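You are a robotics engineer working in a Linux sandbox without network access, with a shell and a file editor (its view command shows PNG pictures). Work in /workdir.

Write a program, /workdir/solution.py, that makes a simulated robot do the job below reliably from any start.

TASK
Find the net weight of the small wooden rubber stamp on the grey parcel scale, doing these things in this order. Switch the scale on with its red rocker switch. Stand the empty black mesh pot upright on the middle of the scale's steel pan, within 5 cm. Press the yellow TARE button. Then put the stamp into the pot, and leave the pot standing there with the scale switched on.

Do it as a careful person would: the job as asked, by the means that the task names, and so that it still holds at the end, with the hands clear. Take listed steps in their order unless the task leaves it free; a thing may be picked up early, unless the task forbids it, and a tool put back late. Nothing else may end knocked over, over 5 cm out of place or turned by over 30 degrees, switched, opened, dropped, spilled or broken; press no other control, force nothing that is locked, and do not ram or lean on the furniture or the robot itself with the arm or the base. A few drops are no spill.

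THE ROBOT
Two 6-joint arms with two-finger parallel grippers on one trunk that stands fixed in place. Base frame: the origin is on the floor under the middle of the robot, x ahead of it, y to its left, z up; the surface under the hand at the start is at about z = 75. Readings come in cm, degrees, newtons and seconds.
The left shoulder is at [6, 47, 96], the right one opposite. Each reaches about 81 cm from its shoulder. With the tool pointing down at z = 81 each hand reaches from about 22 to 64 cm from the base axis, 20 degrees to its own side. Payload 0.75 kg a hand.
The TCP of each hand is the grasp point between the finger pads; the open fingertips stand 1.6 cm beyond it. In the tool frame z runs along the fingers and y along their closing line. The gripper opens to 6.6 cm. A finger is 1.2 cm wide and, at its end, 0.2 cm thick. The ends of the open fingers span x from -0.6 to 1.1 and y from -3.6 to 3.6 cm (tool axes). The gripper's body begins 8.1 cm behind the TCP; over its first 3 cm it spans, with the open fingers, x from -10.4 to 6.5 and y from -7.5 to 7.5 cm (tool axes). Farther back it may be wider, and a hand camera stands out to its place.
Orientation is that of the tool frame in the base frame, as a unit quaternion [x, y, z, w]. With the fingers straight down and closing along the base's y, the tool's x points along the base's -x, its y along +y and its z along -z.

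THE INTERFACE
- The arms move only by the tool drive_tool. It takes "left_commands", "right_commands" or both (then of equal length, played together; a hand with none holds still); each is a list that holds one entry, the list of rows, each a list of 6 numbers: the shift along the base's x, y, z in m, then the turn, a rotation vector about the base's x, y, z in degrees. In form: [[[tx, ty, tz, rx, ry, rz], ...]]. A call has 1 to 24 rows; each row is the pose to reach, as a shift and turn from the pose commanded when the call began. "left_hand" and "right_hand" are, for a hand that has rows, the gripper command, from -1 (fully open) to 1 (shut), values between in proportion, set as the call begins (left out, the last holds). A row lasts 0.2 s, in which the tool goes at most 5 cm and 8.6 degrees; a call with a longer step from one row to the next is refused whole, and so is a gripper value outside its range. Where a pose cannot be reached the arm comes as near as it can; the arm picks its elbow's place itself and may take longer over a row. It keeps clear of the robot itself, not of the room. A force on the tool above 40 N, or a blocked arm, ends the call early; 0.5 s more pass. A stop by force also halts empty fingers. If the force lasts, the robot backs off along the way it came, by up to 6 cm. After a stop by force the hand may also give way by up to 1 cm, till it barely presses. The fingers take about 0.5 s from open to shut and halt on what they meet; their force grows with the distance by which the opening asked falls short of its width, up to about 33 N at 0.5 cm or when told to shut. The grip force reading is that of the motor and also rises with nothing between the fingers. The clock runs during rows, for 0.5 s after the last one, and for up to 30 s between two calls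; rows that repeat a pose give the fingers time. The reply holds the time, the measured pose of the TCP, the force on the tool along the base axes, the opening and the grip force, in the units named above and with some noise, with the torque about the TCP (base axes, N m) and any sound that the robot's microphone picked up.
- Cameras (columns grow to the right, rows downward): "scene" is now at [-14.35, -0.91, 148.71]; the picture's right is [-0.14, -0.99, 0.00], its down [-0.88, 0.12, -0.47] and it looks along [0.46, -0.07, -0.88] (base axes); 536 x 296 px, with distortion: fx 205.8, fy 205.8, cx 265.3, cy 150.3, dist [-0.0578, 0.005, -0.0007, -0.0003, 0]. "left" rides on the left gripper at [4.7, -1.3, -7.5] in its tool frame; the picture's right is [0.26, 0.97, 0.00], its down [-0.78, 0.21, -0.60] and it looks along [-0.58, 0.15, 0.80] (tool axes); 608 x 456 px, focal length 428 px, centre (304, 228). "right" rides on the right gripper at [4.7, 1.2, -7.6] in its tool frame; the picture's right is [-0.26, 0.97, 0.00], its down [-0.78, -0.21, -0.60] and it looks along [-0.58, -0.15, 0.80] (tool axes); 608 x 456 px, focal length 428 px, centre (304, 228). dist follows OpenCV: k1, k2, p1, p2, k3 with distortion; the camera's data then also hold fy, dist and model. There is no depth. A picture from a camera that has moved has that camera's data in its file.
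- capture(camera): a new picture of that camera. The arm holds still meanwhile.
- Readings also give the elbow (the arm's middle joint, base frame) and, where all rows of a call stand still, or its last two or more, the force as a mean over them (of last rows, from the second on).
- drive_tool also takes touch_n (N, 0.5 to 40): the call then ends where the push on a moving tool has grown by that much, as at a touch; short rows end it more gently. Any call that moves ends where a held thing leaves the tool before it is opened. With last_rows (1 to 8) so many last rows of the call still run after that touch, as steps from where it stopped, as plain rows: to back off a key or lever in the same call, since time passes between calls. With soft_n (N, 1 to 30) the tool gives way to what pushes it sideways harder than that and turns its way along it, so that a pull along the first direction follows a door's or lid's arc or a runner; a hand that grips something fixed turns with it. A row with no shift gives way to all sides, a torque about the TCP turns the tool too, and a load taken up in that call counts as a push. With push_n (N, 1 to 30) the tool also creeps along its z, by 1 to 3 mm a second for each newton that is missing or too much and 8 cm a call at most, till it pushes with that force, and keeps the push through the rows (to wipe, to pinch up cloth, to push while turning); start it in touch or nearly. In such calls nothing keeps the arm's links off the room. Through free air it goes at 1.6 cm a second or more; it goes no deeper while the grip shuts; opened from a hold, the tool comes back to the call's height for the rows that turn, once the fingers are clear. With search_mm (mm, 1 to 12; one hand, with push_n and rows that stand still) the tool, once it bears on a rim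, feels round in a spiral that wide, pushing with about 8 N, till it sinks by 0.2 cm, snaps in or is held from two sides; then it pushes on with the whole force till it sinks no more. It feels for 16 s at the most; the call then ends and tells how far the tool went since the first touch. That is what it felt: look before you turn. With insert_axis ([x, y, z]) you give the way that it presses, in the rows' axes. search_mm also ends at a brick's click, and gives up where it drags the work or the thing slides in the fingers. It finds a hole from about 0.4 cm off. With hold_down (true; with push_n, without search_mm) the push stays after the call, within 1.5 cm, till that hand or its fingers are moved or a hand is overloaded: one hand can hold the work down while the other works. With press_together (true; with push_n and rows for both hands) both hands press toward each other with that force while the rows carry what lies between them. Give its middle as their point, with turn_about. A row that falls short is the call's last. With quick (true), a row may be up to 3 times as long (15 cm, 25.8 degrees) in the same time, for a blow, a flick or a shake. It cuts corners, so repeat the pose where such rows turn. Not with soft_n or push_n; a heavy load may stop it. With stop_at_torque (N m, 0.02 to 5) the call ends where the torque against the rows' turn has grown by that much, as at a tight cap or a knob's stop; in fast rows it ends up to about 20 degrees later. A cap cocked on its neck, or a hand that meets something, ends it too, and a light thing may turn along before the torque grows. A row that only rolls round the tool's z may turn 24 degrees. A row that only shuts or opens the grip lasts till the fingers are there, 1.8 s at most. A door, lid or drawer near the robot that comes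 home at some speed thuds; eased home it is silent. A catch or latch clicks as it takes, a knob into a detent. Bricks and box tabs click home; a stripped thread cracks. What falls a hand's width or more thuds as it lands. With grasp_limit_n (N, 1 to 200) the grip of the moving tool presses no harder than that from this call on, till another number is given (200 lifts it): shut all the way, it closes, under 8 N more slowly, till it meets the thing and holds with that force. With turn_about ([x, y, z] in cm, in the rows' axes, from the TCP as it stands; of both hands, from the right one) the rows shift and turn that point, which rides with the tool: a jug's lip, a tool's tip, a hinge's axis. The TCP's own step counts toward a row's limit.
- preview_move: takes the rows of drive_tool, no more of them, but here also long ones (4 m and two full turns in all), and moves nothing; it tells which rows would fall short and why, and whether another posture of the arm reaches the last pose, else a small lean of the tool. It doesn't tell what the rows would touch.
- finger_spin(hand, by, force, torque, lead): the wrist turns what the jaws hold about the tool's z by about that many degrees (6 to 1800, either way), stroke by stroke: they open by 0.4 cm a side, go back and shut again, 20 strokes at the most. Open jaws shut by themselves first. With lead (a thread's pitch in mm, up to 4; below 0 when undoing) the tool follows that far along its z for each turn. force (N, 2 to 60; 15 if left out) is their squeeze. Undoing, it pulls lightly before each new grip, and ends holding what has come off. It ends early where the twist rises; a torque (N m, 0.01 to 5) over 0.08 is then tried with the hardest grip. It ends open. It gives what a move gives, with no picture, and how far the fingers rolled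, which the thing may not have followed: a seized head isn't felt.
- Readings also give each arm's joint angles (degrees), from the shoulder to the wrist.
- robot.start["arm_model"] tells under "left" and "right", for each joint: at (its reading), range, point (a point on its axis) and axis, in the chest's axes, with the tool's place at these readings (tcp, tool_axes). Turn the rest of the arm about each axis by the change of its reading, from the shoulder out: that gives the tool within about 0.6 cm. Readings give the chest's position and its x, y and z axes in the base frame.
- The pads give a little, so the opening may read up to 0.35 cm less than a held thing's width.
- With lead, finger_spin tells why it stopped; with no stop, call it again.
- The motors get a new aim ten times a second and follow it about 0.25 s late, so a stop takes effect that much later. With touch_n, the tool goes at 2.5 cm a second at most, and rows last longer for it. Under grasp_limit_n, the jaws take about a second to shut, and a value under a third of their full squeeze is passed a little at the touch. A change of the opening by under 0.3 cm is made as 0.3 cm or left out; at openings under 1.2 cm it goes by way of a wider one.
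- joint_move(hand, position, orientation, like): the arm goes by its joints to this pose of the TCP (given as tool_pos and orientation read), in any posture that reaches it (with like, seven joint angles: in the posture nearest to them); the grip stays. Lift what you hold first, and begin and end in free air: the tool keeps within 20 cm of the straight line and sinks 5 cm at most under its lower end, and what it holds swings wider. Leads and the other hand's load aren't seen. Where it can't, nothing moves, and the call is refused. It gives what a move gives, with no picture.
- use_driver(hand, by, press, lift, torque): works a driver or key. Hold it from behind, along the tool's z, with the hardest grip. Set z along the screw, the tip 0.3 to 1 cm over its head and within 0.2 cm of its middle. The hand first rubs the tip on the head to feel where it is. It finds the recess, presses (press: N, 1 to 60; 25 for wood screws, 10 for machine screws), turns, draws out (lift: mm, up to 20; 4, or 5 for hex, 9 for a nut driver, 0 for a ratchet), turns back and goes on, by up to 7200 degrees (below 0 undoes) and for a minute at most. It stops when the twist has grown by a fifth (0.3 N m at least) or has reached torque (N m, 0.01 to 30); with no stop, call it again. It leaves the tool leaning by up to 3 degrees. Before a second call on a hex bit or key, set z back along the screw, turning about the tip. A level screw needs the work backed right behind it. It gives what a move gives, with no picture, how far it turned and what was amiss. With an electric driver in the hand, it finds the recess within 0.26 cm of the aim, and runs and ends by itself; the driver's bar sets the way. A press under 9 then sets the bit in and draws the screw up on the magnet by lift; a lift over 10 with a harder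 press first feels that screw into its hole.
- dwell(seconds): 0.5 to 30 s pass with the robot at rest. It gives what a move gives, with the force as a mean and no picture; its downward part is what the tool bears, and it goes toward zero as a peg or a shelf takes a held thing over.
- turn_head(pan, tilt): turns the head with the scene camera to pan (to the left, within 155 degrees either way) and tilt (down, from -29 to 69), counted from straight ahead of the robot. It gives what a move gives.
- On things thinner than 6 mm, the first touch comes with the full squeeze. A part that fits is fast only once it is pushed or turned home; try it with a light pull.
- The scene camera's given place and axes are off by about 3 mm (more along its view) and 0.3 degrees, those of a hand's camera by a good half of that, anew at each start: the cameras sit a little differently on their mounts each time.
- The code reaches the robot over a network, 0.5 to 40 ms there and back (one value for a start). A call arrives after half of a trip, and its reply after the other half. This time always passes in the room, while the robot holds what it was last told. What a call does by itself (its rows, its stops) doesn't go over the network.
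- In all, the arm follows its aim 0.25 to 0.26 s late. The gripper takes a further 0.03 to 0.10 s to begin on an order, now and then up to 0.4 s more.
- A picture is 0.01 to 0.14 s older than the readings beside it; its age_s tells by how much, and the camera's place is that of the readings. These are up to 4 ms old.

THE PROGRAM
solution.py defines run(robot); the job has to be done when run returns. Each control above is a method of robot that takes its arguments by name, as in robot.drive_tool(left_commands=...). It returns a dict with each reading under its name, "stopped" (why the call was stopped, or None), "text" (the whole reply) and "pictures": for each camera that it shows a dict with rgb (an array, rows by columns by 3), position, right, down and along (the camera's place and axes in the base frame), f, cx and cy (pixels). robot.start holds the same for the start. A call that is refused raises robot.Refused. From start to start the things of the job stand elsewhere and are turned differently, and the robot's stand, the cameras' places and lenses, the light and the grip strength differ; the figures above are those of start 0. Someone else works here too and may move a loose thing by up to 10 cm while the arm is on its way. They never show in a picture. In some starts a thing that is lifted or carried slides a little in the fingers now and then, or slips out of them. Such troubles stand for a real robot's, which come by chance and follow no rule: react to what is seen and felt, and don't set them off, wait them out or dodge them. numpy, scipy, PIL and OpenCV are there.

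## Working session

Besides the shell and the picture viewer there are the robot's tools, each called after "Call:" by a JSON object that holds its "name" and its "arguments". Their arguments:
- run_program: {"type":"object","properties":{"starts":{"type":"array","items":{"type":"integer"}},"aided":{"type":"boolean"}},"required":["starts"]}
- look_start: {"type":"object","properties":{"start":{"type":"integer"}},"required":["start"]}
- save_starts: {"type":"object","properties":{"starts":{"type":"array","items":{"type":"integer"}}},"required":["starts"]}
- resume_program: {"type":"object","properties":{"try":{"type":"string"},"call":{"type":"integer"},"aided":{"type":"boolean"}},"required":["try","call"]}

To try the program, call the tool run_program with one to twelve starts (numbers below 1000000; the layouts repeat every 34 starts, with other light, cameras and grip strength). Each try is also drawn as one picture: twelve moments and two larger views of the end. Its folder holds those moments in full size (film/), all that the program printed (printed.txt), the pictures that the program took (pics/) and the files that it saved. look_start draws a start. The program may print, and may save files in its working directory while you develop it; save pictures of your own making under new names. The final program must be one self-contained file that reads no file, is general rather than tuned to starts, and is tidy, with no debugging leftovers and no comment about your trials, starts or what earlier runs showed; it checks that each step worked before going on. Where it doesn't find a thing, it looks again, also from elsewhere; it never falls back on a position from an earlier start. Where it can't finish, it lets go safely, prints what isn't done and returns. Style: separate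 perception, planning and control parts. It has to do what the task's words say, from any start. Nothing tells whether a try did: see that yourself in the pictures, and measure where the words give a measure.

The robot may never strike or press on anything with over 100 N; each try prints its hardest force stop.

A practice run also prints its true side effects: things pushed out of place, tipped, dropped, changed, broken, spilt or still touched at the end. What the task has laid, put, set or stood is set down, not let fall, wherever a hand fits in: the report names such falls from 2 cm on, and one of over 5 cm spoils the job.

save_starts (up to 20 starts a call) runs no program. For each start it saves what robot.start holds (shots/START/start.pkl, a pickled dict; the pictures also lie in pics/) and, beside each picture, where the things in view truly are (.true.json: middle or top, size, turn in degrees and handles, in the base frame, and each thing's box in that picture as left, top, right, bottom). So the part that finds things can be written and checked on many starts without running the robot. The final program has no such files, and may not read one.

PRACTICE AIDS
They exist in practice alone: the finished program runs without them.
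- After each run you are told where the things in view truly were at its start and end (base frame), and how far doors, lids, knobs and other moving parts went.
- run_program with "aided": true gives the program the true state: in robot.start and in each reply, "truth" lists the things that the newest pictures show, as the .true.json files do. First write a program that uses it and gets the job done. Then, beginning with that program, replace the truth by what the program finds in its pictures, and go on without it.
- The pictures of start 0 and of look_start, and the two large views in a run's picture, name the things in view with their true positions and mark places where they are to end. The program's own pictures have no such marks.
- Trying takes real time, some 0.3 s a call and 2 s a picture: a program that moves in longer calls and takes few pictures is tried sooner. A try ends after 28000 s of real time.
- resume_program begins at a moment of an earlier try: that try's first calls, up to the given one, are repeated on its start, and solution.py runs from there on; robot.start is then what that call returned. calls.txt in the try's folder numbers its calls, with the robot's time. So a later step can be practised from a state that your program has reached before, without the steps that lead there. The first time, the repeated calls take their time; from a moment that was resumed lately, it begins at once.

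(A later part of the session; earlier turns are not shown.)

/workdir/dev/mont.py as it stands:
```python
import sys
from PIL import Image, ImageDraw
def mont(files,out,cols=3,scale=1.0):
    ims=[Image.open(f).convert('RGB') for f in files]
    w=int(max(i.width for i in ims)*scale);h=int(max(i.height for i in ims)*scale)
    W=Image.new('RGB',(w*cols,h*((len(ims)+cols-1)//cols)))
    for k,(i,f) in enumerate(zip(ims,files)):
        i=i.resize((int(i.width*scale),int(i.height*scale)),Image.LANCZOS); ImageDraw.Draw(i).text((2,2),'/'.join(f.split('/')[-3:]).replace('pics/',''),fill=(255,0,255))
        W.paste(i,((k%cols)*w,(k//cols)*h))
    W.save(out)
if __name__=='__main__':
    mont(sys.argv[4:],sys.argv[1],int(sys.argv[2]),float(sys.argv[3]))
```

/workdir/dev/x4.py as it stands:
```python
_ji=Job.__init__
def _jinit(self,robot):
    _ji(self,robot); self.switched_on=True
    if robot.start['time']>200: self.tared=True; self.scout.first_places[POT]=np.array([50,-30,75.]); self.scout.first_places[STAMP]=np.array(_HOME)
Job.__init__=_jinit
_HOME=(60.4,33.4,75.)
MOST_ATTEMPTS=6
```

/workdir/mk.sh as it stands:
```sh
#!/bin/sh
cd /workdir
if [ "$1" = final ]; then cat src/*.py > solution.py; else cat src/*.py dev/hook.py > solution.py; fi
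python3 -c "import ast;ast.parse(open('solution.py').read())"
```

```bash
cd /workdir && cat src/c_vision.py
```

```text
# ---------------------------------------------------------------------------------------------
# Perception
# ---------------------------------------------------------------------------------------------

class View:
    """A picture, its camera's pose, and the pixels that show the robot or what it holds."""

    def __init__(self, picture, camera=None, pivot=None):
        self.rgb = np.asarray(picture["rgb"], np.float32)
        self.camera = camera or camera_pose(picture)
        self.pivot = self.camera.p if pivot is None else pivot  # the camera's errors turn about it
        self.focal = np.array([picture["f"], picture.get("fy", picture["f"])])
        self.centre = np.array([picture["cx"], picture["cy"]]) - 0.5
        self.distortion = picture.get("dist")
        self.blocked = np.ones(self.rgb.shape[:2], np.uint8)
        self.blocked[3:-3, 3:-3] = 0
        self._images = {}

    def project(self, points):
        q = self.camera.inverse(points)
        xy = q[..., :2] / np.maximum(q[..., 2:], 0.3)
        if self.distortion is not None:
            k1, k2, p1, p2, k3 = self.distortion
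            r2 = np.minimum((xy ** 2).sum(-1, keepdims=True), 3.0)
            skew = 2 * (xy @ (p2, p1))[..., None]
            xy = xy * (1 + r2 * (k1 + r2 * (k2 + r2 * k3)) + skew) + r2 * (p2, p1)
        return xy * self.focal + self.centre

    def pixel_size(self, point):
        return max(self.camera.inverse(point)[2], 1.0) / self.focal[0]

    def block(self, corners, margin):
        """Leave out the pixels of a convex body and so many pixels around it."""
        hull = cv2.convexHull(np.round(self.project(corners)).astype(np.int32))
        cv2.fillConvexPoly(self.blocked, hull, 1)
        cv2.polylines(self.blocked, [hull], True, 1, 2 * margin + 1)

    def pixels(self, uv):
        """The rows and columns of points, held within the picture."""
        height, width = self.blocked.shape
        return (np.clip(uv[..., 1] + 0.5, 0, height - 1).astype(int),
                np.clip(uv[..., 0] + 0.5, 0, width - 1).astype(int))

    def shows(self, uv):
        return self.blocked[self.pixels(uv)] == 0

    def image(self, channel, blur):
        if (channel, blur) not in self._images:
            mixed = np.dstack([self.rgb, np.ptp(self.rgb, axis=2)]) @ np.float32(CHANNELS[channel])
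            self._images[channel, blur] = cv2.GaussianBlur(mixed, (0, 0), blur)
        return self._images[channel, blur]

    def mean_at(self, channel, points):
        return sample(self.image(channel, 0.6), self.project(points)[None]).mean()

    def slopes(self, channel, blur):
        """Where a channel falls: vectors of length near 1 at clear edges, and near 0 elsewhere."""
        rows, columns = np.gradient(self.image(channel, blur))
        fall = -np.dstack([columns, rows]) * (2.5 * blur)
        fall /= np.linalg.norm(fall, axis=2, keepdims=True) + 15.0
        return fall * (self.blocked == 0)[..., None]


def camera_pose(picture):
    axes = np.array([picture["right"], picture["down"], picture["along"]], float).T
    return Pose(np.array(picture["position"], float), Rotation.from_matrix(axes).as_matrix())


def sample(image, uv):
    return cv2.remap(image, uv.astype(np.float32), None, cv2.INTER_LINEAR, borderMode=cv2.BORDER_REPLICATE)


def outline(view, shape, pose, spacing):
    """Per part, points on its silhouette (in the thing's frame) and their outward picture normals."""
    hulls = []
    for part in shape:
        uv = view.project(pose(part.corners)).astype(np.float32)
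        order = cv2.convexHull(uv, returnPoints=False)[:, 0]
        hulls.append((part, part.corners[order], uv[order], pose(part.corners)[:, 2].mean()))
    for part, corners, uv, height in hulls:
        if part.channel is None or len(corners) < 3:
            continue
        ends = np.concatenate([[0.0], np.cumsum(np.linalg.norm(np.roll(uv, -1, 0) - uv, axis=1))])
        count = int(np.clip(ends[-1] / spacing, 20, 300))
        along = (np.arange(count) + 0.5) * ends[-1] / count
        side = np.clip(np.searchsorted(ends, along) - 1, 0, len(corners) - 1)
        share = (along - ends[side]) / (ends[side + 1] - ends[side] + 1e-9)
        step = (np.roll(corners, -1, 0) - corners)[side]
        points = corners[side] + share[:, None] * step
        at = view.project(pose(points))
        tangents = unit(view.project(pose(points + 0.05 * unit(step))) - at)
        normals = tangents[:, ::-1] * (1.0, -1.0)
        seen = np.ones(count, bool)
        for other, _, hull, other_height in hulls:
            if other.solid and other_height > height + 0.2:
                seen &= [cv2.pointPolygonTest(hull, (float(u), float(v)), True) < -1 for u, v in at]
        yield part, points[seen], normals[seen]


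def nearest_edges(view, channel, uv, normals, span):
    """How far along each normal the channel falls most sharply, and by how much it falls there."""
    blur = 0.8 if span <= 5 else 1.5
    offsets = np.arange(-span - 2, span + 2.1, 0.5)
    lines = uv[:, None] + offsets[:, None] * normals[:, None]
    tangents = (normals[:, ::-1] * (1.0, -1.0))[:, None]
    profile = sum(sample(view.image(channel, blur), lines + k * tangents) for k in (-1.5, 0.0, 1.5)) / 3
    fall = (profile[:, :-4] - profile[:, 4:]) * 1.5 * blur * view.shows(lines)[:, 2:-2]
    offsets = offsets[2:-2]
    peaks = (fall[:, 1:-1] >= fall[:, :-2]) & (fall[:, 1:-1] > fall[:, 2:])
    best = 1 + np.argmax(fall[:, 1:-1] * peaks * np.exp(-0.7 * (offsets[1:-1] / span) ** 2), axis=1)
    before, top, after = (fall[np.arange(len(uv)), best + k] for k in (-1, 0, 1))
    between = np.clip(0.5 * (before - after) / np.minimum(before - 2 * top + after, -1e-6), -0.5, 0.5)
    return offsets[best] + 0.5 * between, top * peaks[np.arange(len(uv)), best - 1]


@dataclass(frozen=True)
class Doubt:
    """How far a guessed pose may be off: across, up, in its yaw, and by a turn about the view's pivot."""
    across: float
    up: float
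    yaw: float
    aim: float = 0.0


HAND_DOUBT = Doubt(1.5, 1.5, 8.0, 3.5)


@dataclass(frozen=True)
class Fit:
    pose: Pose
    support: dict  # per part, the share of its visible outline that lies on an edge
    visible: dict  # per part, the share of its outline that is in view
    score: float  # the mean support of the parts, each counted as far as it is in view


def fit_shape(view, shape, guess, doubt, spans=(12, 8, 4, 2.5, 2.5), spacing=5.0, enough=0.4):
    """Move a shape from a guessed pose till its outline lies on the picture's edges.

    A part counts in full toward the score where the share `enough` of its outline is in view."""
    sigma = np.array([doubt.across, doubt.across, doubt.up, doubt.yaw] + 3 * [doubt.aim])

    def pose_at(x):
        x = x * sigma
        return guess.turned(x[3] * UP).shifted(x[:3]).turned(x[4:], view.pivot)

    def edges(pose, span):
        for part, points, normals in outline(view, shape, pose, spacing):
            uv = view.project(pose(points))
            shown = view.shows(uv)
            offsets, falls = np.zeros((2, 0))
            if shown.any():
                offsets, falls = nearest_edges(view, part.channel, uv[shown], normals[shown], span)
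            yield part, points[shown], normals[shown], uv[shown], offsets, falls, shown.sum() / max(len(uv), 1)

    x = np.zeros(7)
    for span in spans:
        found = [(points, normals, (uv * normals).sum(1) + offsets, part.weight * np.clip(falls / 20 - 0.2, 0, 1))
                 for part, points, normals, uv, offsets, falls, _ in edges(pose_at(x), span)]
        points, normals, targets, weights = (np.concatenate(column) for column in zip(*found))

        def misses(x):
            return (view.project(pose_at(x)(points)) * normals).sum(1) - targets

        slopes = np.array([(misses(x + 0.01 * e) - misses(x)) / 0.01 for e in np.eye(7)])
        for tolerance in (span, span / 2, span / 4, span / 4):
            miss = misses(x)
            w = 0.3 * weights / (1 + (miss / max(tolerance, 0.8)) ** 2) ** 2 / max(1.0, span / 3) ** 2
            x = x - np.linalg.solve((slopes * w) @ slopes.T + np.eye(7), (slopes * w) @ miss + x)

    support, visible, counts = {}, {}, {}
    for part, _, _, _, offsets, falls, share in edges(pose_at(x), 3):
        support[part.name] = np.sum((abs(offsets) < 1.5) & (falls > 8)) / max(len(falls), 1)
        visible[part.name] = share
        counts[part.name] = part.weight * min(1.0, share / enough)
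    score = sum(support[name] * counts[name] for name in counts) / max(sum(counts.values()), 1.2)
    return Fit(pose_at(x), support, visible, score)


def likely_poses(view, shape, guesses, radius, blur, count):
    """Slide each guess over a level square; return the poses whose outlines best follow the picture's slopes."""
    step = 1.3 * blur * view.pixel_size(guesses[0](focus(shape)))
    ticks = np.arange(-radius, radius + 1e-6, step)
    shifts = box(ticks, ticks, (0.0,))
    slopes = {part.channel: view.slopes(part.channel, blur) for part in shape if part.channel}
    scores = np.zeros((len(guesses), len(shifts)))
    for score, guess in zip(scores, guesses):
        for part, points, normals in outline(view, shape, guess, 10.0 * blur):
            if len(points):
                uv = view.project(guess(points) + shifts[:, None])
                score += part.weight * (slopes[part.channel][view.pixels(uv)] * normals).sum(2).mean(1)
    best, which = scores.max(0), scores.argmax(0)
    poses = []
    for _ in range(count):
        k = best.argmax()
        poses.append(guesses[which[k]].shifted(shifts[k]))
        best[np.linalg.norm(shifts - shifts[k], axis=1) < 4 * step] = -np.inf
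    return poses


def best_of(fits):
    return max(fits, key=lambda fit: fit.score)


def best_fit(view, shape, guesses, doubt, **options):
    return best_of(fit_shape(view, shape, guess, doubt, **options) for guess in guesses)


def find_anywhere(view, shape, guesses, radius):
    """A thing in a hand camera's picture, within a radius of one of some guesses."""
    higher = [guess.shifted(UP * height) for guess in guesses for height in (0, -1.2, 1.2)]
    return best_fit(view, shape, guesses[:1] + likely_poses(view, shape, higher, radius, 2.5, 3), HAND_DOUBT)


def find_close(view, shape, guess, radius):
    """A thing in a hand camera's picture, within a radius of a guess that the hand's sag may have turned."""
    fit = fit_shape(view, shape, guess, HAND_DOUBT)
    if fit.score > 0.93:
        return fit
    leans = [np.zeros(3)] + [turn(UP * a) @ (4.0, 0, 0) for a in range(0, 360, 72)]
    guesses = [guess.turned(lean + UP * yaw, guess(focus(shape))) for lean in leans for yaw in (0, -5, 5)]
    return find_anywhere(view, shape, guesses, radius)


def find_mount(picture, mount, opening):
    """A hand camera's pose in the tool frame, trued by where the fingers show in its picture."""
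    view = View(picture, mount)
    view.blocked[int(0.72 * len(view.blocked)):] = 1
    fingers = [Part(str(side), finger(side, opening), "dark", solid=False) for side in (-1, 1)]
    fit = fit_shape(view, fingers, Pose(np.zeros(3), np.eye(3)), Doubt(0.2, 0.2, 0.2), (20, 14, 8, 4, 2.5), 4.0)
    return fit.pose.inverse @ mount if fit.score > 0.7 else mount


def contrast(view, part, pose):
    """How much a flat part of the panel stands out from the panel at its two ends."""
    middle = part.corners.mean(0)
    inside = middle + 0.4 * (part.corners - middle)
    beside = middle + box((-1, 1), (0,), (0,)) * (np.ptp(part.corners[:, 0]) / 2 + 1.0)
    return view.mean_at(part.channel, pose(inside)) - view.mean_at(part.channel, pose(beside))


def find_scale(view, middle, radius):
    """The scale in a picture of the scene camera, or None."""
    guesses = [Pose(middle, turn(UP * yaw)) for yaw in range(0, 180, 4)]
    for start in likely_poses(view, [PAN], guesses, radius, 1.5, 3):
        fit = fit_shape(view, [PAN], start, Doubt(2.0, 0.3, 4.0), (5, 3, 2), 3.0)
        ways = fit.pose, fit.pose.turned(180 * UP)
        marks = [np.sum(np.clip([contrast(view, part, pose) for part in PANEL], -20, 40)) for pose in ways]
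        if fit.support["pan"] > 0.7 and max(marks) > 55 and np.ptp(marks) > 25:
            return ways[int(np.argmax(marks))]
    return None


def find_far(view, shape, guesses, radius):
    """A small thing in a picture of the scene camera: the fits within a radius of some guesses, best first."""
    starts = likely_poses(view, shape, guesses, radius, 0.8, 3)
    fits = [fit_shape(view, shape, start, Doubt(0.7, 0.1, 15.0), (2, 2), 1.5) for start in starts]
    return sorted(fits, key=lambda fit: -fit.score)


def find_held(view, shape, tool, held):
    """A thing in the fingers, which may have shifted, swung about the fingertips or slid down; or None."""
    expected, closing, pivot = tool @ held, tool.R[:, 1], tool(FINGERTIP / 2)
    for swings in (range(-14, 15, 7), range(-49, 50, 7)):
        guesses = [expected.turned(swing * closing + lean * np.cross(closing, UP), pivot).shifted(-drop * UP)
                   for swing, lean, drop in product(swings, (0, -5, 5), (0.0, 0.8))]
        starts = [expected] + likely_poses(view, shape, guesses, 1.0, 3.5, 6)
        fit = best_fit(view, shape, starts, Doubt(0.3, 0.3, 3.0, 4.0), enough=0.07)
        if fit.score > 0.65 and min(fit.support.values()) > 0.35:
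            return fit
    return None


def is_wrong_way_round(view, pot):
    """Whether a lying pot's pose has the mouth at the darker end, where the foot is."""
    foot, mouth = (view.mean_at("black", pot(lathe((1, z), (2, z), (3, z)))) for z in (POT_FLOOR, POT_HEIGHT))
    return mouth > foot


def polished(view, shape, fit):
    """A fit, or a better one from tipping it a little: an outline can catch on the pattern of the pot's mesh."""
    for _ in range(2):
        ends = [fit.pose(part.corners.mean(0)) for part in (shape[0], shape[-1])]
        guesses = [fit.pose.turned(turn(UP * a) @ (2.0, 0, 0), end) for a in range(0, 360, 90) for end in ends]
        fit = best_of([fit, best_fit(view, shape, guesses, HAND_DOUBT, spans=(4, 2.5, 2.5))])
    return fit


def find_at_rest(view, thing, point, radius):
    """A thing in a hand camera's picture, standing or lying within a radius of a point."""
    ways = (False,) if thing is SCALE else (False, True)
    fits = (find_anywhere(view, thing.shape, thing.postures(point, lying), radius) for lying in ways)
    fit = best_of(polished(view, thing.shape, fit) for fit in fits)
    if thing is POT and is_lying(fit.pose) and is_wrong_way_round(view, fit.pose):
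        return find_close(view, POT.shape, fit.pose.turned(180 * UP, fit.pose(POT.middle)), 1.5)
    return fit


def wood_in_pot(view, pot):
    """The share of the pot's floor, as far as it shows through the mouth, that is covered with wood; or None."""
    inside = view.blocked == 0
    for height in (POT_FLOOR, POT_HEIGHT):
        disc = np.zeros_like(view.blocked)
        ring = view.project(pot(lathe((POT_INSIDE, height))))
        cv2.fillConvexPoly(disc, cv2.convexHull(np.round(ring).astype(np.int32)), 1)
        inside &= disc > 0
    if inside.sum() * view.pixel_size(pot.p) ** 2 < 20:
        return None
    warmth = view.image("wood", 1.5) / (view.image("light", 1.5) + 15)
    return np.mean(warmth[inside] > np.percentile(warmth[inside], 25) + 0.15)


def display_image(view, scale):
    """The display seen square on, 20 pixels a cm; and the share of it that is in view."""
    (left, low, z), (right, high, _) = DISPLAY.min(0), DISPLAY.max(0)
    x, y = np.meshgrid(np.arange(left + 0.2, right - 0.2, 0.05), np.arange(high - 0.15, low + 0.15, -0.05))
    uv = view.project(scale(np.dstack([x, y, np.full_like(x, z)])))
    return sample(view.image("light", 0.5), uv), view.shows(uv).mean()


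def glyph_image(glyph):
    image = np.zeros((4 * 59, 4 * 32), np.uint8)
    stroke = np.array([point.split(",") for point in GLYPHS[glyph].split()], np.int32)
    cv2.polylines(image, [4 * stroke], False, 255, 29)
    return cv2.GaussianBlur(np.float32(image[::4, ::4]), (0, 0), 1.3)


def read_digits(image):
    """The number on the display, as text; "" if the display is blank, None if it can't be made out."""
    image = cv2.GaussianBlur(image, (0, 0), 1.0)
    depth = cv2.morphologyEx(image, cv2.MORPH_BLACKHAT, cv2.getStructuringElement(cv2.MORPH_ELLIPSE, (15, 15)))
    ink = depth / (cv2.blur(cv2.dilate(depth, np.ones((5, 21), np.uint8)), (9, 3)) + 6.0)
    ink = cv2.copyMakeBorder(ink, 3, 3, 3, 3, cv2.BORDER_CONSTANT, value=0)

    def match(glyph, left):
        left = max(0, int(round(left)))
        return cv2.matchTemplate(ink[:, left:left + 38], glyph_image(glyph), cv2.TM_CCOEFF_NORMED).max()

    def layouts():
        """The centred text's possible signs and numbers of digits, with its first digit's place."""
        for sign, count in product(("", "-"), (1, 2, 3)):
            left = (image.shape[1] - (count + 1.6 - 0.6 * len(sign)) * DIGIT_WIDTH) / 2
            if not sign or match(sign, left - DIGIT_WIDTH) > 0.6:
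                yield match("g", left + (count + 0.5) * DIGIT_WIDTH), sign, count, left

    unit_match, text, count, left = max(layouts())
    if unit_match < 0.55:
        return "" if np.percentile(depth[5:-5, 40:-40], 90) < 6 and image.mean() < 235 else None
    for place in range(count):
        matches = sorted((match(digit, left + place * DIGIT_WIDTH), digit) for digit in "0123456789")
        if matches[-1][0] < max(0.6, matches[-2][0] + 0.02):
            return None
        text += matches[-1][1]
    return text


def read_display(view, scale):
    image, shown = display_image(view, scale)
    return read_digits(image) if shown > 0.93 else None
```

```bash
cd /workdir && cat dev/hook.py; cat dev/sm.sh; ls runs | tail -30
```

```text
# ---- dev hook ----
import pickle as _pk, traceback as _tb, os as _os, time as _time
np.set_printoptions(precision=2,suppress=True,linewidth=200)
_LOG=[]; _N=[0]; _ROB=[None]; _TR=open('trace.txt','w')
def _t(*a): print(*a,file=_TR,flush=True)
_print=print
def print(*a,**k):
    _print(*a,**k)
    if 'file' not in k: _print('PRINT',*a,file=_TR,flush=True)
class _Rob:
    def __init__(s,r): s._r=r; s.start=r.start; s.Refused=r.Refused; s.n=0; s.truth={}
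    def __getattr__(s,name):
        f=getattr(s._r,name)
        def g(**k):
            o=f(**k); s.n+=1
            oo=dict(o)
            if 'pictures' in oo: oo['pictures']={c:{a:b for a,b in p.items() if a!='rgb'} for c,p in oo['pictures'].items()}
            _LOG.append((name,k,oo))
            for q in o.get('truth') or []:
                if 'centre' in q or q['name']=='scale platter': s.truth[q['name']]=q
            if name=='drive_tool':
                h='left' if 'left_commands' in k else 'right'; rows=k[h+'_commands'][0]
                ex=[l for l in o['text'].split('\n') if not l.startswith(('left_','right_','chest','head pan','time','left joints','right joints'))]
                _t(' #%d t=%.1f %s n=%d d=%s'%(s.n,o['time'],h[0],len(rows),np.array(rows[-1][:3])*100),'g=%.2f'%k[h+'_hand'] if h+'_hand' in k else '','->',o[h+'_tool_pos'],'F',o[h+'_wrist_force'],'op',o[h+'_opening'],o[h+'_grasp_force'],'e%.0f'%(o[h+'_joint angles'][3]-11.3),o['stopped'] or '',*ex)
            return o
        return g
def _overlay(view,shape,fit,tag):
    _N[0]+=1; name='fit%03d_%s'%(_N[0],shape[-1].name)
    im=np.clip(view.rgb,0,255).astype(np.uint8).copy(); im[view.blocked>0]=im[view.blocked>0]//2+np.uint8([40,0,0])
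    for part,P,Nn in outline(view,shape,fit.pose,6):
        for u in view.project(fit.pose(P)):
            if abs(u).max()<5000: cv2.circle(im,tuple(int(round(a)) for a in u),1 if im.shape[0]>400 else 0,(255,0,255),-1)
    cv2.putText(im,'%s %s %.2f'%(name,tag,fit.score),(3,im.shape[0]-6),0,.5,(255,255,0),1)
    cv2.imwrite(name+'.jpg',im[...,::-1],[1,85])
    tr=_ROB[0].truth.get({'foot':'pen pot','knob':'rubber stamp','display':'scale platter'}.get(shape[-1].name))
    _t(name,tag,'#%d'%_ROB[0].n,'score %.2f'%fit.score,' '.join('%s %.2f/%.2f'%(k,fit.support[k],fit.visible[k]) for k in fit.support),'p',fit.pose.p,'lean %.1f'%fit.pose.lean,('true %s tilt %s'%(tr.get('centre',tr.get('top')),tr.get('tilt')) if tr else ''))
    return name
_depth=[0]
def _wrap(fn,pick=lambda r:r):
    def g(view,shape,*a,**k):
        _depth[0]+=1
        try: r=fn(view,shape,*a,**k)
        finally: _depth[0]-=1
        if _depth[0]==0 and shape[-1].name in('foot','knob','display') and pick(r) is not None:
            name=_overlay(view,shape,pick(r),fn.__name__)
            pl=lambda x: ('Pose',x.p,x.R) if isinstance(x,Pose) else ('Doubt',x.across,x.up,x.yaw,x.aim) if isinstance(x,Doubt) else [pl(y) for y in x] if isinstance(x,list) else x
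            _pk.dump(dict(fn=fn.__name__,rgb=view.rgb.astype(np.uint8),blocked=np.packbits(view.blocked),cam=pl(view.camera),pivot=view.pivot,focal=view.focal,centre=view.centre,dist=view.distortion,shape=shape[-1].name,args=[pl(x) for x in a],result=pl(pick(r).pose),score=pick(r).score),open(name+'.pkl','wb'))
        return r
    return g
fit_shape=_wrap(fit_shape); find_close=_wrap(find_close); find_far=_wrap(find_far,lambda r:r[0] if r else None)
for _n in ('find_held','find_anywhere'):
    if _n in globals(): globals()[_n]=_wrap(globals()[_n])
def _quiet(fn):
    def g(*a,**k):
        _depth[0]+=1
        try: return fn(*a,**k)
        finally: _depth[0]-=1
    return g
find_scale=_quiet(find_scale)
_rd=read_display
def read_display(view,scale):
    r=_rd(view,scale); im,sh=display_image(view,scale); np.save('lcd%03d.npy'%_N[0],im); _t('LCD',repr(r),'shown %.2f'%sh); return r
_st=Hand.straighten
def _straighten(self,*a,**k):
    r=_st(self,*a,**k); _t('   -> p',r.p,'correction',turn_vector(self.correction),'tilt %.0f'%(180-self.tool.lean),'q',np.round(self.arm.joints(self.reading))); return r
Hand.straighten=_straighten
_si=Setback.__init__
def _sinit(self,*a):
    _t('SETBACK',*a); _si(self,*a)
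Setback.__init__=_sinit
_wp=wood_in_pot
def wood_in_pot(*a):
    r=_wp(*a); _t('WOOD',r); return r
_pl=plan_lowering
def plan_lowering(arm,pot,entry,held,op):
    low,gap=_pl(arm,pot,entry,held,op); _t('LOWERING gap %.1f lean %.0f tilt %.0f->%.0f z %.2f'%(gap,(low@held).lean,180-entry.lean,180-low.lean,low.p[2])); return low,gap
_cl=Scout.check_load
def _check(self,hand):
    h=hand.load.held; _cl(self,hand); n=hand.load.held; _t('   HELD',n.p,'moved',n.p-h.p,'turned',turn_vector(n.R@h.R.T))
Scout.check_load=_check
_lo=Scout.locate
def _locate(self,*things):
    _depth[0]+=1
    try: _lo(self,*things)
    finally: _depth[0]-=1
    for th in things:
        tr=_ROB[0].truth.get({'pot':'pen pot','stamp':'rubber stamp','scale':'scale platter'}[th.name]) or {}
        _t('LOCATED',th.name,th.underside(self.world[th]),'lean %.0f yaw %.0f'%(self.world[th].lean,heading(self.world[th].R[:,0])),'true',tr.get('centre',tr.get('top')),tr.get('tilt'),tr.get('yaw'))
Scout.locate=_locate
_sf=Scout._scene_fits
def _fits(self,thing,view,last):
    for f in _sf(self,thing,view,last):
        if thing is not SCALE: _t('   scene',thing.name,'%.2f'%f.score,thing.underside(f.pose),'lying'*is_lying(f.pose).item()) if f.score>.55 else 0
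        yield f
Scout._scene_fits=_fits
_run=run
def run(robot):
    _ROB[0]=_Rob(robot); _resume(_ROB[0]); t0=_time.process_time()
    try: _run(_ROB[0])
    except Exception:
        print(_tb.format_exc()[-900:])
    finally:
        _t('cpu %.0f'%(_time.process_time()-t0))
        _pk.dump(_LOG,open('calls.pkl','wb'))
_pu=Hand.push
def _push(self,depth):
    r=_pu(self,depth); _t('PUSH',r); return r
Hand.push=_push

_AM={'left': {'at': [49.96, 5.97, 0.0, 81.76, 0.03, 92.92, 49.93], 'range': [[-175.0, 175.0], [-104.0, 70.0], [0.0, 0.0], [2.0, 178.0], [-175.0, 175.0], [-105.0, 126.0], [-175.0, 175.0]], 'point': [[6.0, 47.0, -4.81], [6.0, 47.0, 0.0], [6.0, 47.0, 0.0], [11.82, 40.07, 29.22], [24.67, 24.77, 30.01], [31.1, 17.12, 30.4], [31.02, 17.21, 19.93]], 'axis': [[0.0, 0.0, -1.0], [0.7656, 0.6433, 0.0], [0.0, 0.0, 0.0], [0.7656, 0.6433, 0.0], [-0.6428, 0.765, -0.0395], [0.7656, 0.6433, -0.0006], [0.0078, -0.0085, 0.9999]], 'slides': [False, False, False, False, False, False, False], 'tcp': [30.95, 17.29, 10.43], 'tool_axes': [[-1.0, -0.0002, 0.007], [-0.0001, 1.0, 0.0085], [-0.007, 0.0085, -0.9999]]}, 'right': {'at': [50.92, 11.62, 0.0, 80.1, -0.04, 89.1, 50.86], 'range': [[-175.0, 175.0], [-104.0, 70.0], [0.0, 0.0], [2.0, 178.0], [-175.0, 175.0], [-105.0, 126.0], [-175.0, 175.0]], 'point': [[6.0, -47.0, -4.8], [6.0, -47.0, 0.0], [6.0, -47.0, 0.0], [13.49, -37.78, 28.19], [26.09, -22.26, 27.59], [32.39, -14.5, 27.29], [32.3, -14.62, 16.81]], 'axis': [[0.0, 0.0, 1.0], [-0.7763, 0.6304, 0.0], [0.0, 0.0, 0.0], [-0.7763, 0.6304, 0.0], [0.6301, 0.776, -0.0299], [-0.7763, 0.6304, -0.0007], [-0.0085, -0.0115, -0.9999]], 'slides': [False, False, False, False, False, False, False], 'tcp': [32.23, -14.73, 7.31], 'tool_axes': [[-1.0, -0.0002, 0.0077], [-0.0003, 0.9999, -0.0115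], [-0.0077, -0.0115, -0.9999]]}}
def _resume(r):
    if 'left' in r.start.get('pictures',{}) and 'right' in r.start['pictures'] and 'arm_model' in r.start and r.start['time']<1: return
    r.drive_tool(left_commands=[[[0.]*6]*5],right_commands=[[[0.]*6]*5],left_hand=-1,right_hand=-1)
    pics={c:r.capture(camera=c)['pictures'][c] for c in('left','right')}
    o=r.capture(camera='scene'); pics['scene']=o['pictures']['scene']
    r.start={**r.start,**o,'pictures':pics}; r.start.setdefault('arm_model',_AM)

_pr=Handler.stand_up
def _su(self,hand,thing,point):
    c,g=plan_righting(hand.arm,self.world,thing,self.world[thing]); _t('STAND_UP',thing.name,hand.side,'cost %.1f'%c,{k:v for k,v in g.keywords.items() if k!='thing'}); return _pr(self,hand,thing,point)
Handler.stand_up=_su
#!/bin/sh
# summary of a run prefix
for d in /workdir/runs/$1_start*; do echo "== $(basename $d) $(grep -c '^ #' $d/trace.txt) drives; $(tail -1 $d/trace.txt)"; grep -n 'SETBACK\|stopped in\|LOWERING\|Traceback\|Error\|out of reach\|LCD\|PUSH\|thud' $d/trace.txt | sed 's/stopped in row.*/STOP/; s/stops so far.*N//' | cut -c1-150 | tr '\n' '|' ; echo; done
023_start79
024_start79
025_start114
025_start115
025_start116
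025_start117
025_start118
025_start119
025_start120
025_start121
025_start122
025_start123
025_start124
025_start125
026_start102
026_start103
026_start104
026_start105
026_start108
026_start148
026_start149
026_start151
026_start152
026_start156
026_start157
026_start159
027_start157
028_start41
029_start41
030_start41
```

```bash
cd /workdir && cp -r src dev/src_v6 && ./mk.sh && cat dev/x4.py >> solution.py && sed -n 150,160p runs/015_start79/calls.txt | cut -c1-160
```

```text
150 237.9 s drive_tool
151 239.2 s drive_tool
152 240.8 s drive_tool
153 242.6 s drive_tool
154 243.7 s drive_tool
155 244.8 s drive_tool
156 247.8 s drive_tool
```

Call:
{"name": "resume_program", "arguments": {"try": "015_start79", "call": 156, "aided": true}}

```text
start 79: the program ran to its end; ended at 624 s after 197 calls; force stops 0; side effects: none; picture: runs/031_start79/film.png
truly, at the start (base frame, cm): scale switch middle [55.1, -13.5, 79.5], turned to -8.0 degrees (shut -8.0, open 8.0); pen pot middle [51.0, -36.0, 79.9], turned 98.0 degrees; scale platter top [46.2, 5.2, 80.8], turned -12.0 degrees; tare button middle [48.8, -12.1, 79.5], slid to -0.0 (shut 0.0, open 0.3); rubber stamp middle [59.5, 33.7, 78.7], turned -104.0 degrees; pen pot top [51.0, -36.0, 75.4], turned 98.0 degrees; parcel scale middle [45.6, 2.3, 77.9], turned -12.0 degrees; sleeve offcut middle [66.3, -35.6, 74.5], turned -90.0 degrees
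truly, at the end (base frame, cm): scale switch middle [55.2, -13.5, 79.5], turned to 8.0 degrees (shut -8.0, open 8.0); pen pot middle [46.4, 4.6, 85.7], turned 152.0 degrees; tare button middle [48.8, -12.1, 79.5], slid to -0.0 (shut 0.0, open 0.3); rubber stamp middle [46.3, 4.4, 84.9], turned 7.0 degrees; pen pot top [46.4, 4.6, 81.2], turned 152.0 degrees; marker pen middle [45.0, 50.0, 75.9], turned -90.0 degrees
truly, parts that move: scale switch turns from -8 (shut) to 8 (open) degrees: -8 at the start, -8 to 8 on the way, 8 at the end; tare button slides from 0 (shut) to 3 (open) mm: -0 at the start, -0 to -0 on the way, -0 at the end; pressure roller turns from 0 (shut) to 360 (open) degrees: 0 at the start, 0 to 0 on the way, 0 at the end
Setback: the stamp has slipped out of the fingers.
The stamp's net weight is 35 g.
```

```bash
cd /workdir && grep -v '^ #' runs/031_start79/trace.txt | cut -c1-190 | head -120
```

```text
   scene pot 0.90 [47.26  3.61 80.8 ] 
LOCATED scale [46.18  1.98 74.99] lean 0 yaw -12 true [46.2, 5.2, 80.8] None -12.0
LOCATED pot [47.26  3.61 80.8 ] lean 0 yaw -1 true [46.5, 3.9, 85.7] 0 151.0
   scene stamp 0.58 [ 64.71 -34.29  75.  ] 
   scene stamp 0.56 [48.87 27.7  75.  ] 
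   scene stamp 0.96 [49.17 28.22 75.01] lying
   scene stamp 0.78 [48.29 27.17 75.  ] lying
   scene stamp 0.66 [48.89 28.15 74.99] 
   scene stamp 0.96 [49.24 28.35 75.01] lying
   scene stamp 0.67 [48.04 27.16 75.  ] lying
   scene stamp 0.59 [49.59 29.72 75.  ] lying
   scene stamp 0.62 [ 63.94 -33.59  75.  ] 
   scene stamp 0.62 [48.67 27.49 75.  ] 
   scene stamp 0.97 [48.99 28.09 75.  ] lying
   scene stamp 0.77 [48.24 27.06 75.  ] lying
   scene stamp 0.64 [49.35 29.37 75.  ] lying
   -> p [52.91 26.47 77.14] correction [0. 0. 0.] tilt 26 q [ -35.   16.   94.    7.   45. -155.]
LOCATED stamp [49.64 28.08 75.49] lean 94 yaw -117 true [48.3, 28.6, 76.4] 89 -113.0
STAND_UP stamp left cost 112.5 {'tilt': 35, 'wall': 0}
fit001_knob find_close #16 score 0.71 block 0.77/1.00 knob 0.66/1.00 p [52.09 26.12 76.14] lean 94.8 true [48.3, 28.6, 76.4] tilt 89
   -> p [52.09 26.12 76.14] correction [0. 0. 0.] tilt 6 q [-23.  32.  86.   0.  68.   4.]
fit002_knob find_close #21 score 0.75 block 0.67/1.00 knob 0.83/1.00 p [51.42 26.32 76.79] lean 89.2 true [48.3, 28.6, 76.4] tilt 89
   -> p [51.42 26.32 76.79] correction [0. 0. 0.] tilt 0 q [-23.  35.  97.   0.  47.   4.]
fit003_knob find_close #23 score 0.75 block 0.62/1.00 knob 0.88/1.00 p [51.38 26.3  76.69] lean 86.5 true [48.3, 28.6, 76.4] tilt 89
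   -> p [51.38 26.3  76.69] correction [0. 0. 0.] tilt 0 q [-24.  33.  99.  -0.  48.   4.]
fit004_knob find_close #27 score 0.71 block 0.53/0.80 knob 0.90/1.00 p [51.65 26.49 76.3 ] lean 86.0 true [48.3, 28.6, 76.4] tilt 89
   -> p [51.65 26.49 76.3 ] correction [0. 0. 0.] tilt 0 q [-24.  42.  86.   0.  52.   2.]
fit005_knob find_held #32 score 0.66 block 0.87/0.55 knob 0.44/0.79 p [51.84 26.59 83.91] lean 97.4 true [48.3, 28.6, 83.9] tilt 88
   HELD [-6.08  0.23  1.06] moved [-0.17  0.17 -0.24] turned [ -0.69 -12.57  -0.95]
   HELD [-6.08  0.23  1.06] moved [0. 0. 0.] turned [0. 0. 0.]
   HELD [-6.08  0.23  1.06] moved [0. 0. 0.] turned [0. 0. 0.]
   scene pot 0.91 [47.31  3.52 80.78] 
LOCATED scale [46.16  1.99 74.98] lean 0 yaw -12 true [46.2, 5.2, 80.8] None -12.0
LOCATED pot [47.31  3.52 80.78] lean 0 yaw -1 true [46.5, 3.9, 85.7] 0 151.0
   scene stamp 0.70 [59.47 31.33 75.  ] 
   scene stamp 0.65 [ 64.28 -33.61  75.  ] 
   scene stamp 0.77 [61.18 33.09 75.  ] lying
   scene stamp 0.57 [63.93 37.62 75.01] lying
   scene stamp 0.72 [58.93 31.13 75.  ] 
   scene stamp 0.62 [60.07 31.74 75.  ] 
   scene stamp 0.77 [61.29 33.27 75.  ] lying
   scene stamp 0.61 [64.43 44.23 75.  ] lying
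   scene stamp 0.67 [59.2  31.05 75.  ] 
   scene stamp 0.57 [ 63.96 -33.61  75.  ] 
   scene stamp 0.78 [60.88 32.76 75.01] lying
   scene stamp 0.58 [65.37 31.11 75.  ] lying
   -> p [64.11 35.29 76.29] correction [0. 0. 0.] tilt 5 q [-14.  38.  59.  -1.  88.   0.]
LOCATED stamp [61.26 32.9  74.81] lean 91 yaw -48 true [60.5, 33.3, 76.3] 87 -46.0
STAND_UP stamp left cost 0.2 {'tilt': 35, 'wall': 0}
fit006_knob find_close #74 score 0.74 block 0.64/1.00 knob 0.85/1.00 p [63.9  34.98 76.48] lean 85.0 true [60.5, 33.3, 76.3] tilt 87
   -> p [63.9  34.98 76.48] correction [0. 0. 0.] tilt 10 q [-25.  49.  58.  10.  69. -70.]
fit007_knob find_close #76 score 0.66 block 0.68/1.00 knob 0.65/1.00 p [63.5  34.42 76.44] lean 86.2 true [60.5, 33.3, 76.3] tilt 87
   -> p [63.5  34.42 76.44] correction [0. 0. 0.] tilt 25 q [-31.  51.  70.  30.  55. -89.]
fit008_knob find_close #81 score 0.66 block 0.74/0.70 knob 0.57/1.00 p [63.28 34.48 76.27] lean 86.5 true [60.5, 33.3, 76.3] tilt 87
   -> p [63.28 34.48 76.27] correction [0. 0. 0.] tilt 35 q [-30.  55.  70.  44.  51. -98.]
SETBACK the stamp has slipped out of the fingers
PRINT Setback: the stamp has slipped out of the fingers.
   scene pot 0.91 [47.28  3.62 80.8 ] 
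LOCATED scale [46.17  1.99 74.99] lean 0 yaw -12 true [46.2, 5.2, 80.8] None -12.0
LOCATED pot [47.28  3.62 80.8 ] lean 0 yaw -1 true [46.5, 3.9, 85.7] 0 151.0
   scene stamp 0.57 [ 64.   -33.32  75.  ] 
   scene stamp 0.57 [57.89 30.63 75.  ] 
   scene stamp 0.78 [60.34 32.86 75.  ] lying
   scene stamp 0.62 [62.25 32.41 75.  ] lying
   scene stamp 0.60 [63.7  36.26 75.01] lying
   scene stamp 0.60 [ 64.12 -32.41  75.  ] 
   scene stamp 0.60 [ 64.18 -33.65  74.99] 
   scene stamp 0.78 [60.39 33.01 75.01] lying
   scene stamp 0.67 [63.97 36.46 75.  ] lying
   scene stamp 0.60 [61.78 32.73 75.  ] lying
   scene stamp 0.59 [57.54 30.14 75.  ] 
   scene stamp 0.76 [60.04 32.6  75.01] lying
   scene stamp 0.64 [63.83 36.02 75.  ] lying
   -> p [63.92 35.01 76.97] correction [0. 0. 0.] tilt 25 q [ -24.   33.   69.    6.   54. -152.]
LOCATED stamp [60.93 32.98 75.24] lean 95 yaw -56 true [59.5, 33.0, 76.3] 89 -53.0
STAND_UP stamp left cost 0.1 {'tilt': 35, 'wall': 0}
fit009_knob find_close #100 score 0.70 block 0.75/1.00 knob 0.64/1.00 p [63.59 34.9  76.14] lean 94.3 true [59.5, 33.0, 76.3] tilt 89
   -> p [63.59 34.9  76.14] correction [0. 0. 0.] tilt 10 q [-24.  46.  64.  10.  66. -61.]
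fit010_knob find_close #105 score 0.65 block 0.60/1.00 knob 0.69/1.00 p [62.64 33.75 76.59] lean 88.0 true [59.5, 33.0, 76.3] tilt 89
   -> p [62.64 33.75 76.59] correction [0. 0. 0.] tilt 27 q [-30.  49.  78.  34.  47. -86.]
fit011_knob find_close #107 score 0.66 block 0.66/1.00 knob 0.65/1.00 p [62.72 33.65 76.65] lean 87.7 true [59.5, 33.0, 76.3] tilt 89
   -> p [62.72 33.65 76.65] correction [0. 0. 0.] tilt 26 q [-32.  46.  79.  33.  48. -86.]
fit012_knob find_close #111 score 0.70 block 0.75/0.73 knob 0.64/1.00 p [62.48 33.74 76.44] lean 87.6 true [59.5, 33.0, 76.3] tilt 89
   -> p [62.48 33.74 76.44] correction [0. 0. 0.] tilt 35 q [-31.  51.  78.  47.  44. -97.]
fit013_knob find_held #115 score 0.72 block 0.92/0.33 knob 0.51/0.65 p [62.6  33.58 83.05] lean 83.8 true [59.6, 32.7, 83.1] tilt 84
   HELD [-4.21  0.03  5.  ] moved [0.25 0.01 0.33] turned [-1.19  3.13 -0.67]
fit014_knob find_held #119 score 0.88 block 1.00/0.30 knob 0.77/0.63 p [60.48 33.15 77.97] lean 2.8 true [60.6, 32.8, 81.9] tilt 10
   HELD [-4.1   0.21  5.11] moved [0.12 0.18 0.11] turned [-1.38  1.96 -1.41]
fit015_knob find_held #122 score 0.89 block 1.00/0.30 knob 0.77/0.64 p [60.27 33.36 76.39] lean 1.8 true [60.7, 32.8, 80.2] tilt 8
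   HELD [-4.14  0.38  5.1 ] moved [-0.04  0.17 -0.01] turned [-1.34 -0.07 -1.03]
   scene pot 0.92 [47.39  3.56 80.78] 
LOCATED scale [46.17  1.99 74.99] lean 0 yaw -12 true [46.2, 5.2, 80.8] None -12.0
LOCATED pot [47.39  3.56 80.78] lean 0 yaw -1 true [46.5, 3.9, 85.7] 0 151.0
   scene stamp 1.00 [60.94 32.06 75.  ] 
LOCATED stamp [60.94 32.06 75.  ] lean 0 yaw 36 true [60.3, 32.4, 78.7] 0 36.0
fit016_knob find_close #144 score 0.90 block 1.00/1.00 knob 0.81/1.00 p [61.21 32.71 75.96] lean 3.1 true [60.3, 32.4, 78.7] tilt 0
   -> p [60.48 32.17 75.93] correction [-1.87  2.51  0.  ] tilt 23 q [ -13.   40.   66.   -7.   51. -162.]
fit017_knob find_close #148 score 0.88 block 1.00/1.00 knob 0.76/1.00 p [60.33 32.1  75.78] lean 0.2 true [60.3, 32.4, 78.7] tilt 0
   -> p [60.33 32.13 75.78] correction [-1.71  2.52  0.  ] tilt 24 q [ -14.   42.   75.   -5.   37. -163.]
fit018_knob find_close #152 score 0.84 block 0.97/1.00 knob 0.71/1.00 p [60.29 32.14 75.6 ] lean 0.1 true [60.3, 32.4, 78.7] tilt 0
   -> p [60.29 32.15 75.6 ] correction [-1.6   2.5   0.01] tilt 24 q [ -14.   46.   77.   -7.   32. -161.]
fit019_knob find_held #155 score 0.86 block 0.95/0.64 knob 0.77/0.65 p [60.39 32.12 82.21] lean 1.4 true [60.4, 32.4, 85.5] tilt 2
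   HELD [-1.94  0.    6.81] moved [ 0.27 -0.01  0.15] turned [-0.82  2.24 -0.3 ]
fit020_knob find_held #159 score 0.79 block 0.97/0.62 knob 0.61/0.64 p [44.51  6.11 93.13] lean 0.8 true [44.6, 6.9, 96.6] tilt 1
   HELD [-1.95  0.01  6.83] moved [-0.    0.01  0.02] turned [-0.09  0.06 -0.38]
fit021_foot find_close #160 score 0.80 rim 1.00/0.36 foot 0.54/0.46 p [46.63  2.55 81.39] lean 3.4 true [46.5, 3.9, 85.7] tilt 0
   -> p [46.07  3.51 81.14] correction [1.29 4.2  0.09] tilt 19 q [ -45.   36.   58.   -4.   64. -159.]
fit022_knob find_held #165 score 0.76 block 0.92/0.67 knob 0.59/0.67 p [46.08  3.49 92.01] lean 1.2 true [46.2, 4.0, 95.5] tilt 1
   HELD [-1.95 -0.03  6.76] moved [-0.   -0.04 -0.07] turned [ 1.29 -0.04  0.31]
fit023_foot find_close #166 score 1.00 rim 1.00/0.63 foot 1.00/0.21 p [46.1   3.55 81.24] lean 0.8 true [46.5, 3.9, 85.7] tilt 0
   -> p [46.34  3.47 81.25] correction [1.03 3.44 0.09] tilt 22 q [ -46.   41.   52.   -5.   62. -159.]
fit024_knob find_held #169 score 0.67 block 0.84/0.69 knob 0.50/0.66 p [46.42  3.48 92.15] lean 0.4 true [46.6, 4.0, 95.5] tilt 2
   HELD [-1.93 -0.04  6.7 ] moved [ 0.02 -0.01 -0.06] turned [ 0.3  -0.07  0.29]
fit025_foot find_close #170 score 0.99 rim 1.00/0.63 foot 0.95/0.23 p [46.4   3.5  81.23] lean 0.1 true [46.5, 3.9, 85.7] tilt 0
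   -> p [46.39  3.51 81.23] correction [1.07 3.48 0.09] tilt 22 q [ -45.   43.   49.   -7.   65. -158.]
fit026_foot find_close #172 score 0.91 rim 1.00/0.68 foot 0.78/0.39 p [46.53  3.5  81.15] lean 0.8 true [46.5, 3.9, 85.7] tilt 0
   -> p [46.35  3.44 81.15] correction [0.81 4.19 0.08] tilt 22 q [ -45.   43.   54.   -8.   59. -157.]
fit027_knob find_held #173 score 0.82 block 0.97/0.62 knob 0.66/0.65 p [46.32  3.5  89.02] lean 2.3 true [46.6, 4.1, 92.5] tilt 2
   HELD [-1.9  -0.01  6.84] moved [0.03 0.03 0.13] turned [-1.4   0.01 -0.51]
LOWERING gap 0.0 lean 10 tilt 22->12 z 89.15
```

View /workdir/runs/031_start79/film.png

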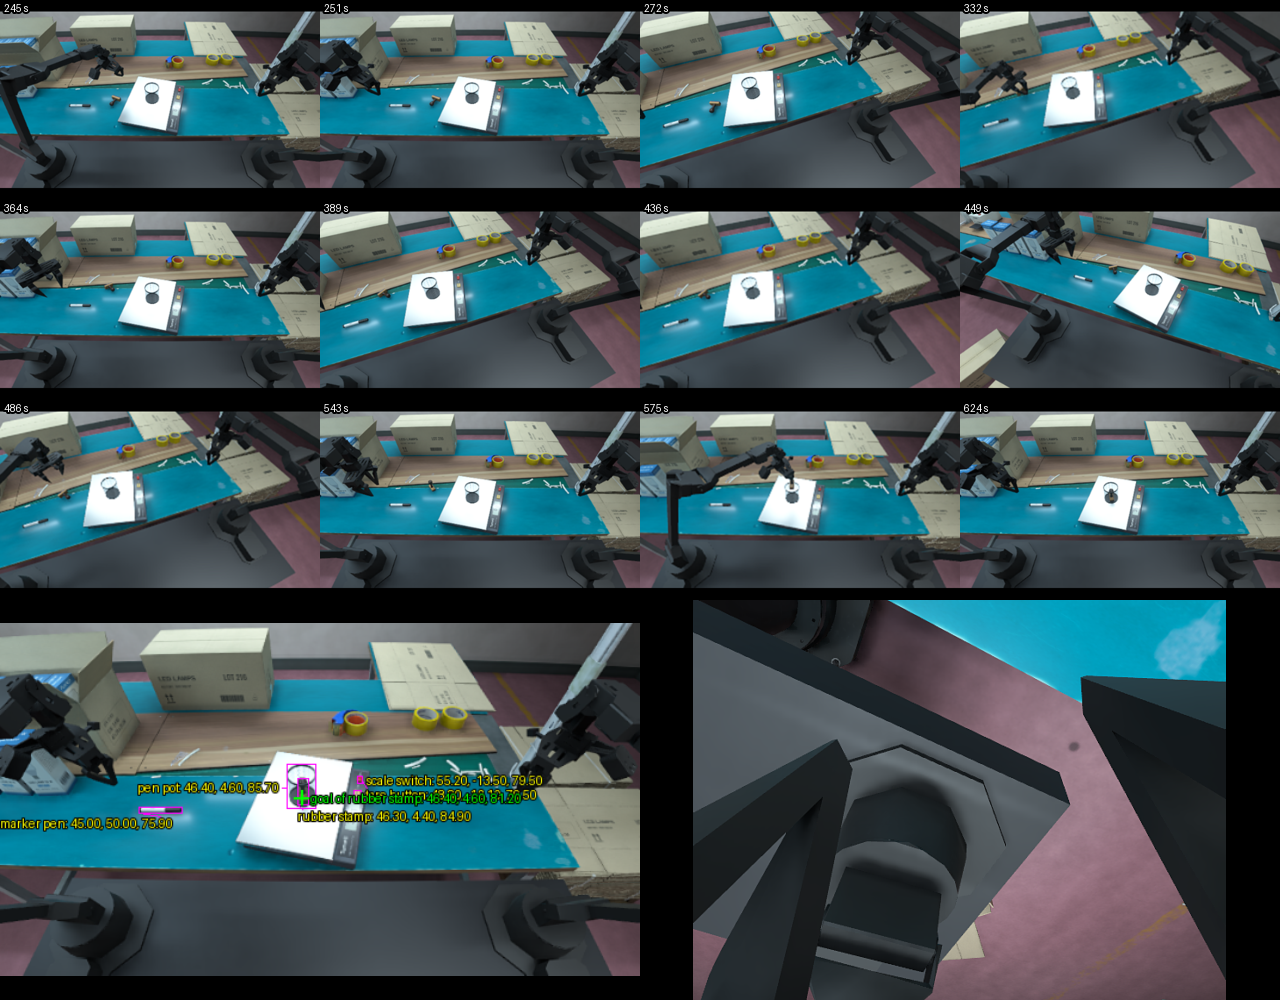

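```bash
cd /workdir && grep -n -A12 'fit008_knob' runs/031_start79/trace.txt | cut -c1-220; python3 dev/mont.py m0.png 3 0.7 runs/031_start79/fit006_knob.jpg runs/031_start79/fit007_knob.jpg runs/031_start79/fit008_knob.jpg runs/031_start79/fit010_knob.jpg runs/031_start79/fit011_knob.jpg runs/031_start79/fit012_knob.jpg
```

```text
107:fit008_knob find_close #81 score 0.66 block 0.74/0.70 knob 0.57/1.00 p [63.28 34.48 76.27] lean 86.5 true [60.5, 33.3, 76.3] tilt 87
108-   -> p [63.28 34.48 76.27] correction [0. 0. 0.] tilt 35 q [-30.  55.  70.  44.  51. -98.]
109- #82 t=424.6 l n=6 d=[ 1.    1.07 -2.31]  -> [58.37, 30.44, 77.54] F [-13.1, 5.9, 6.4] op 3.8 0.1 e69 
110- #83 t=426.0 l n=3 d=[0. 0. 0.] g=1.00 -> [58.38, 30.43, 77.54] F [-10.3, 5.7, 3.9] op 2.62 33.4 e69 
111- #84 t=428.0 l n=7 d=[ 0.26 -0.06  9.71]  -> [58.49, 30.48, 84.55] F [2.4, -1.3, -0.1] op 0.0 26.2 e67 stopped in row 5 (left hand): the held thing left the tool; the commanded pose is now the measured one stopped in
112-SETBACK the stamp has slipped out of the fingers
113-PRINT Setback: the stamp has slipped out of the fingers.
114- #85 t=429.3 l n=3 d=[0. 0. 0.] g=0.03 -> [58.49, 30.48, 84.55] F [1.7, -0.1, 0.6] op 3.19 0.0 e67 
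115- #86 t=431.3 l n=7 d=[ 0.   -0.01 13.41]  -> [58.69, 30.36, 96.31] F [-0.1, -0.1, -8.5] op 3.19 0.2 e56 
116- #87 t=432.6 l n=3 d=[0. 0. 0.] g=-1.00 -> [58.69, 30.32, 96.46] F [10.3, -6.9, -4.2] op 6.61 0.0 e56 
117- #88 t=435.6 l n=12 d=[-29.98  13.86   8.1 ]  -> [29.22, 44.21, 106.89] F [13.1, -2.6, 4.6] op 6.61 0.0 e101 
118-   scene pot 0.91 [47.28  3.62 80.8 ] 
119-LOCATED scale [46.17  1.99 74.99] lean 0 yaw -12 true [46.2, 5.2, 80.8] None -12.0
```

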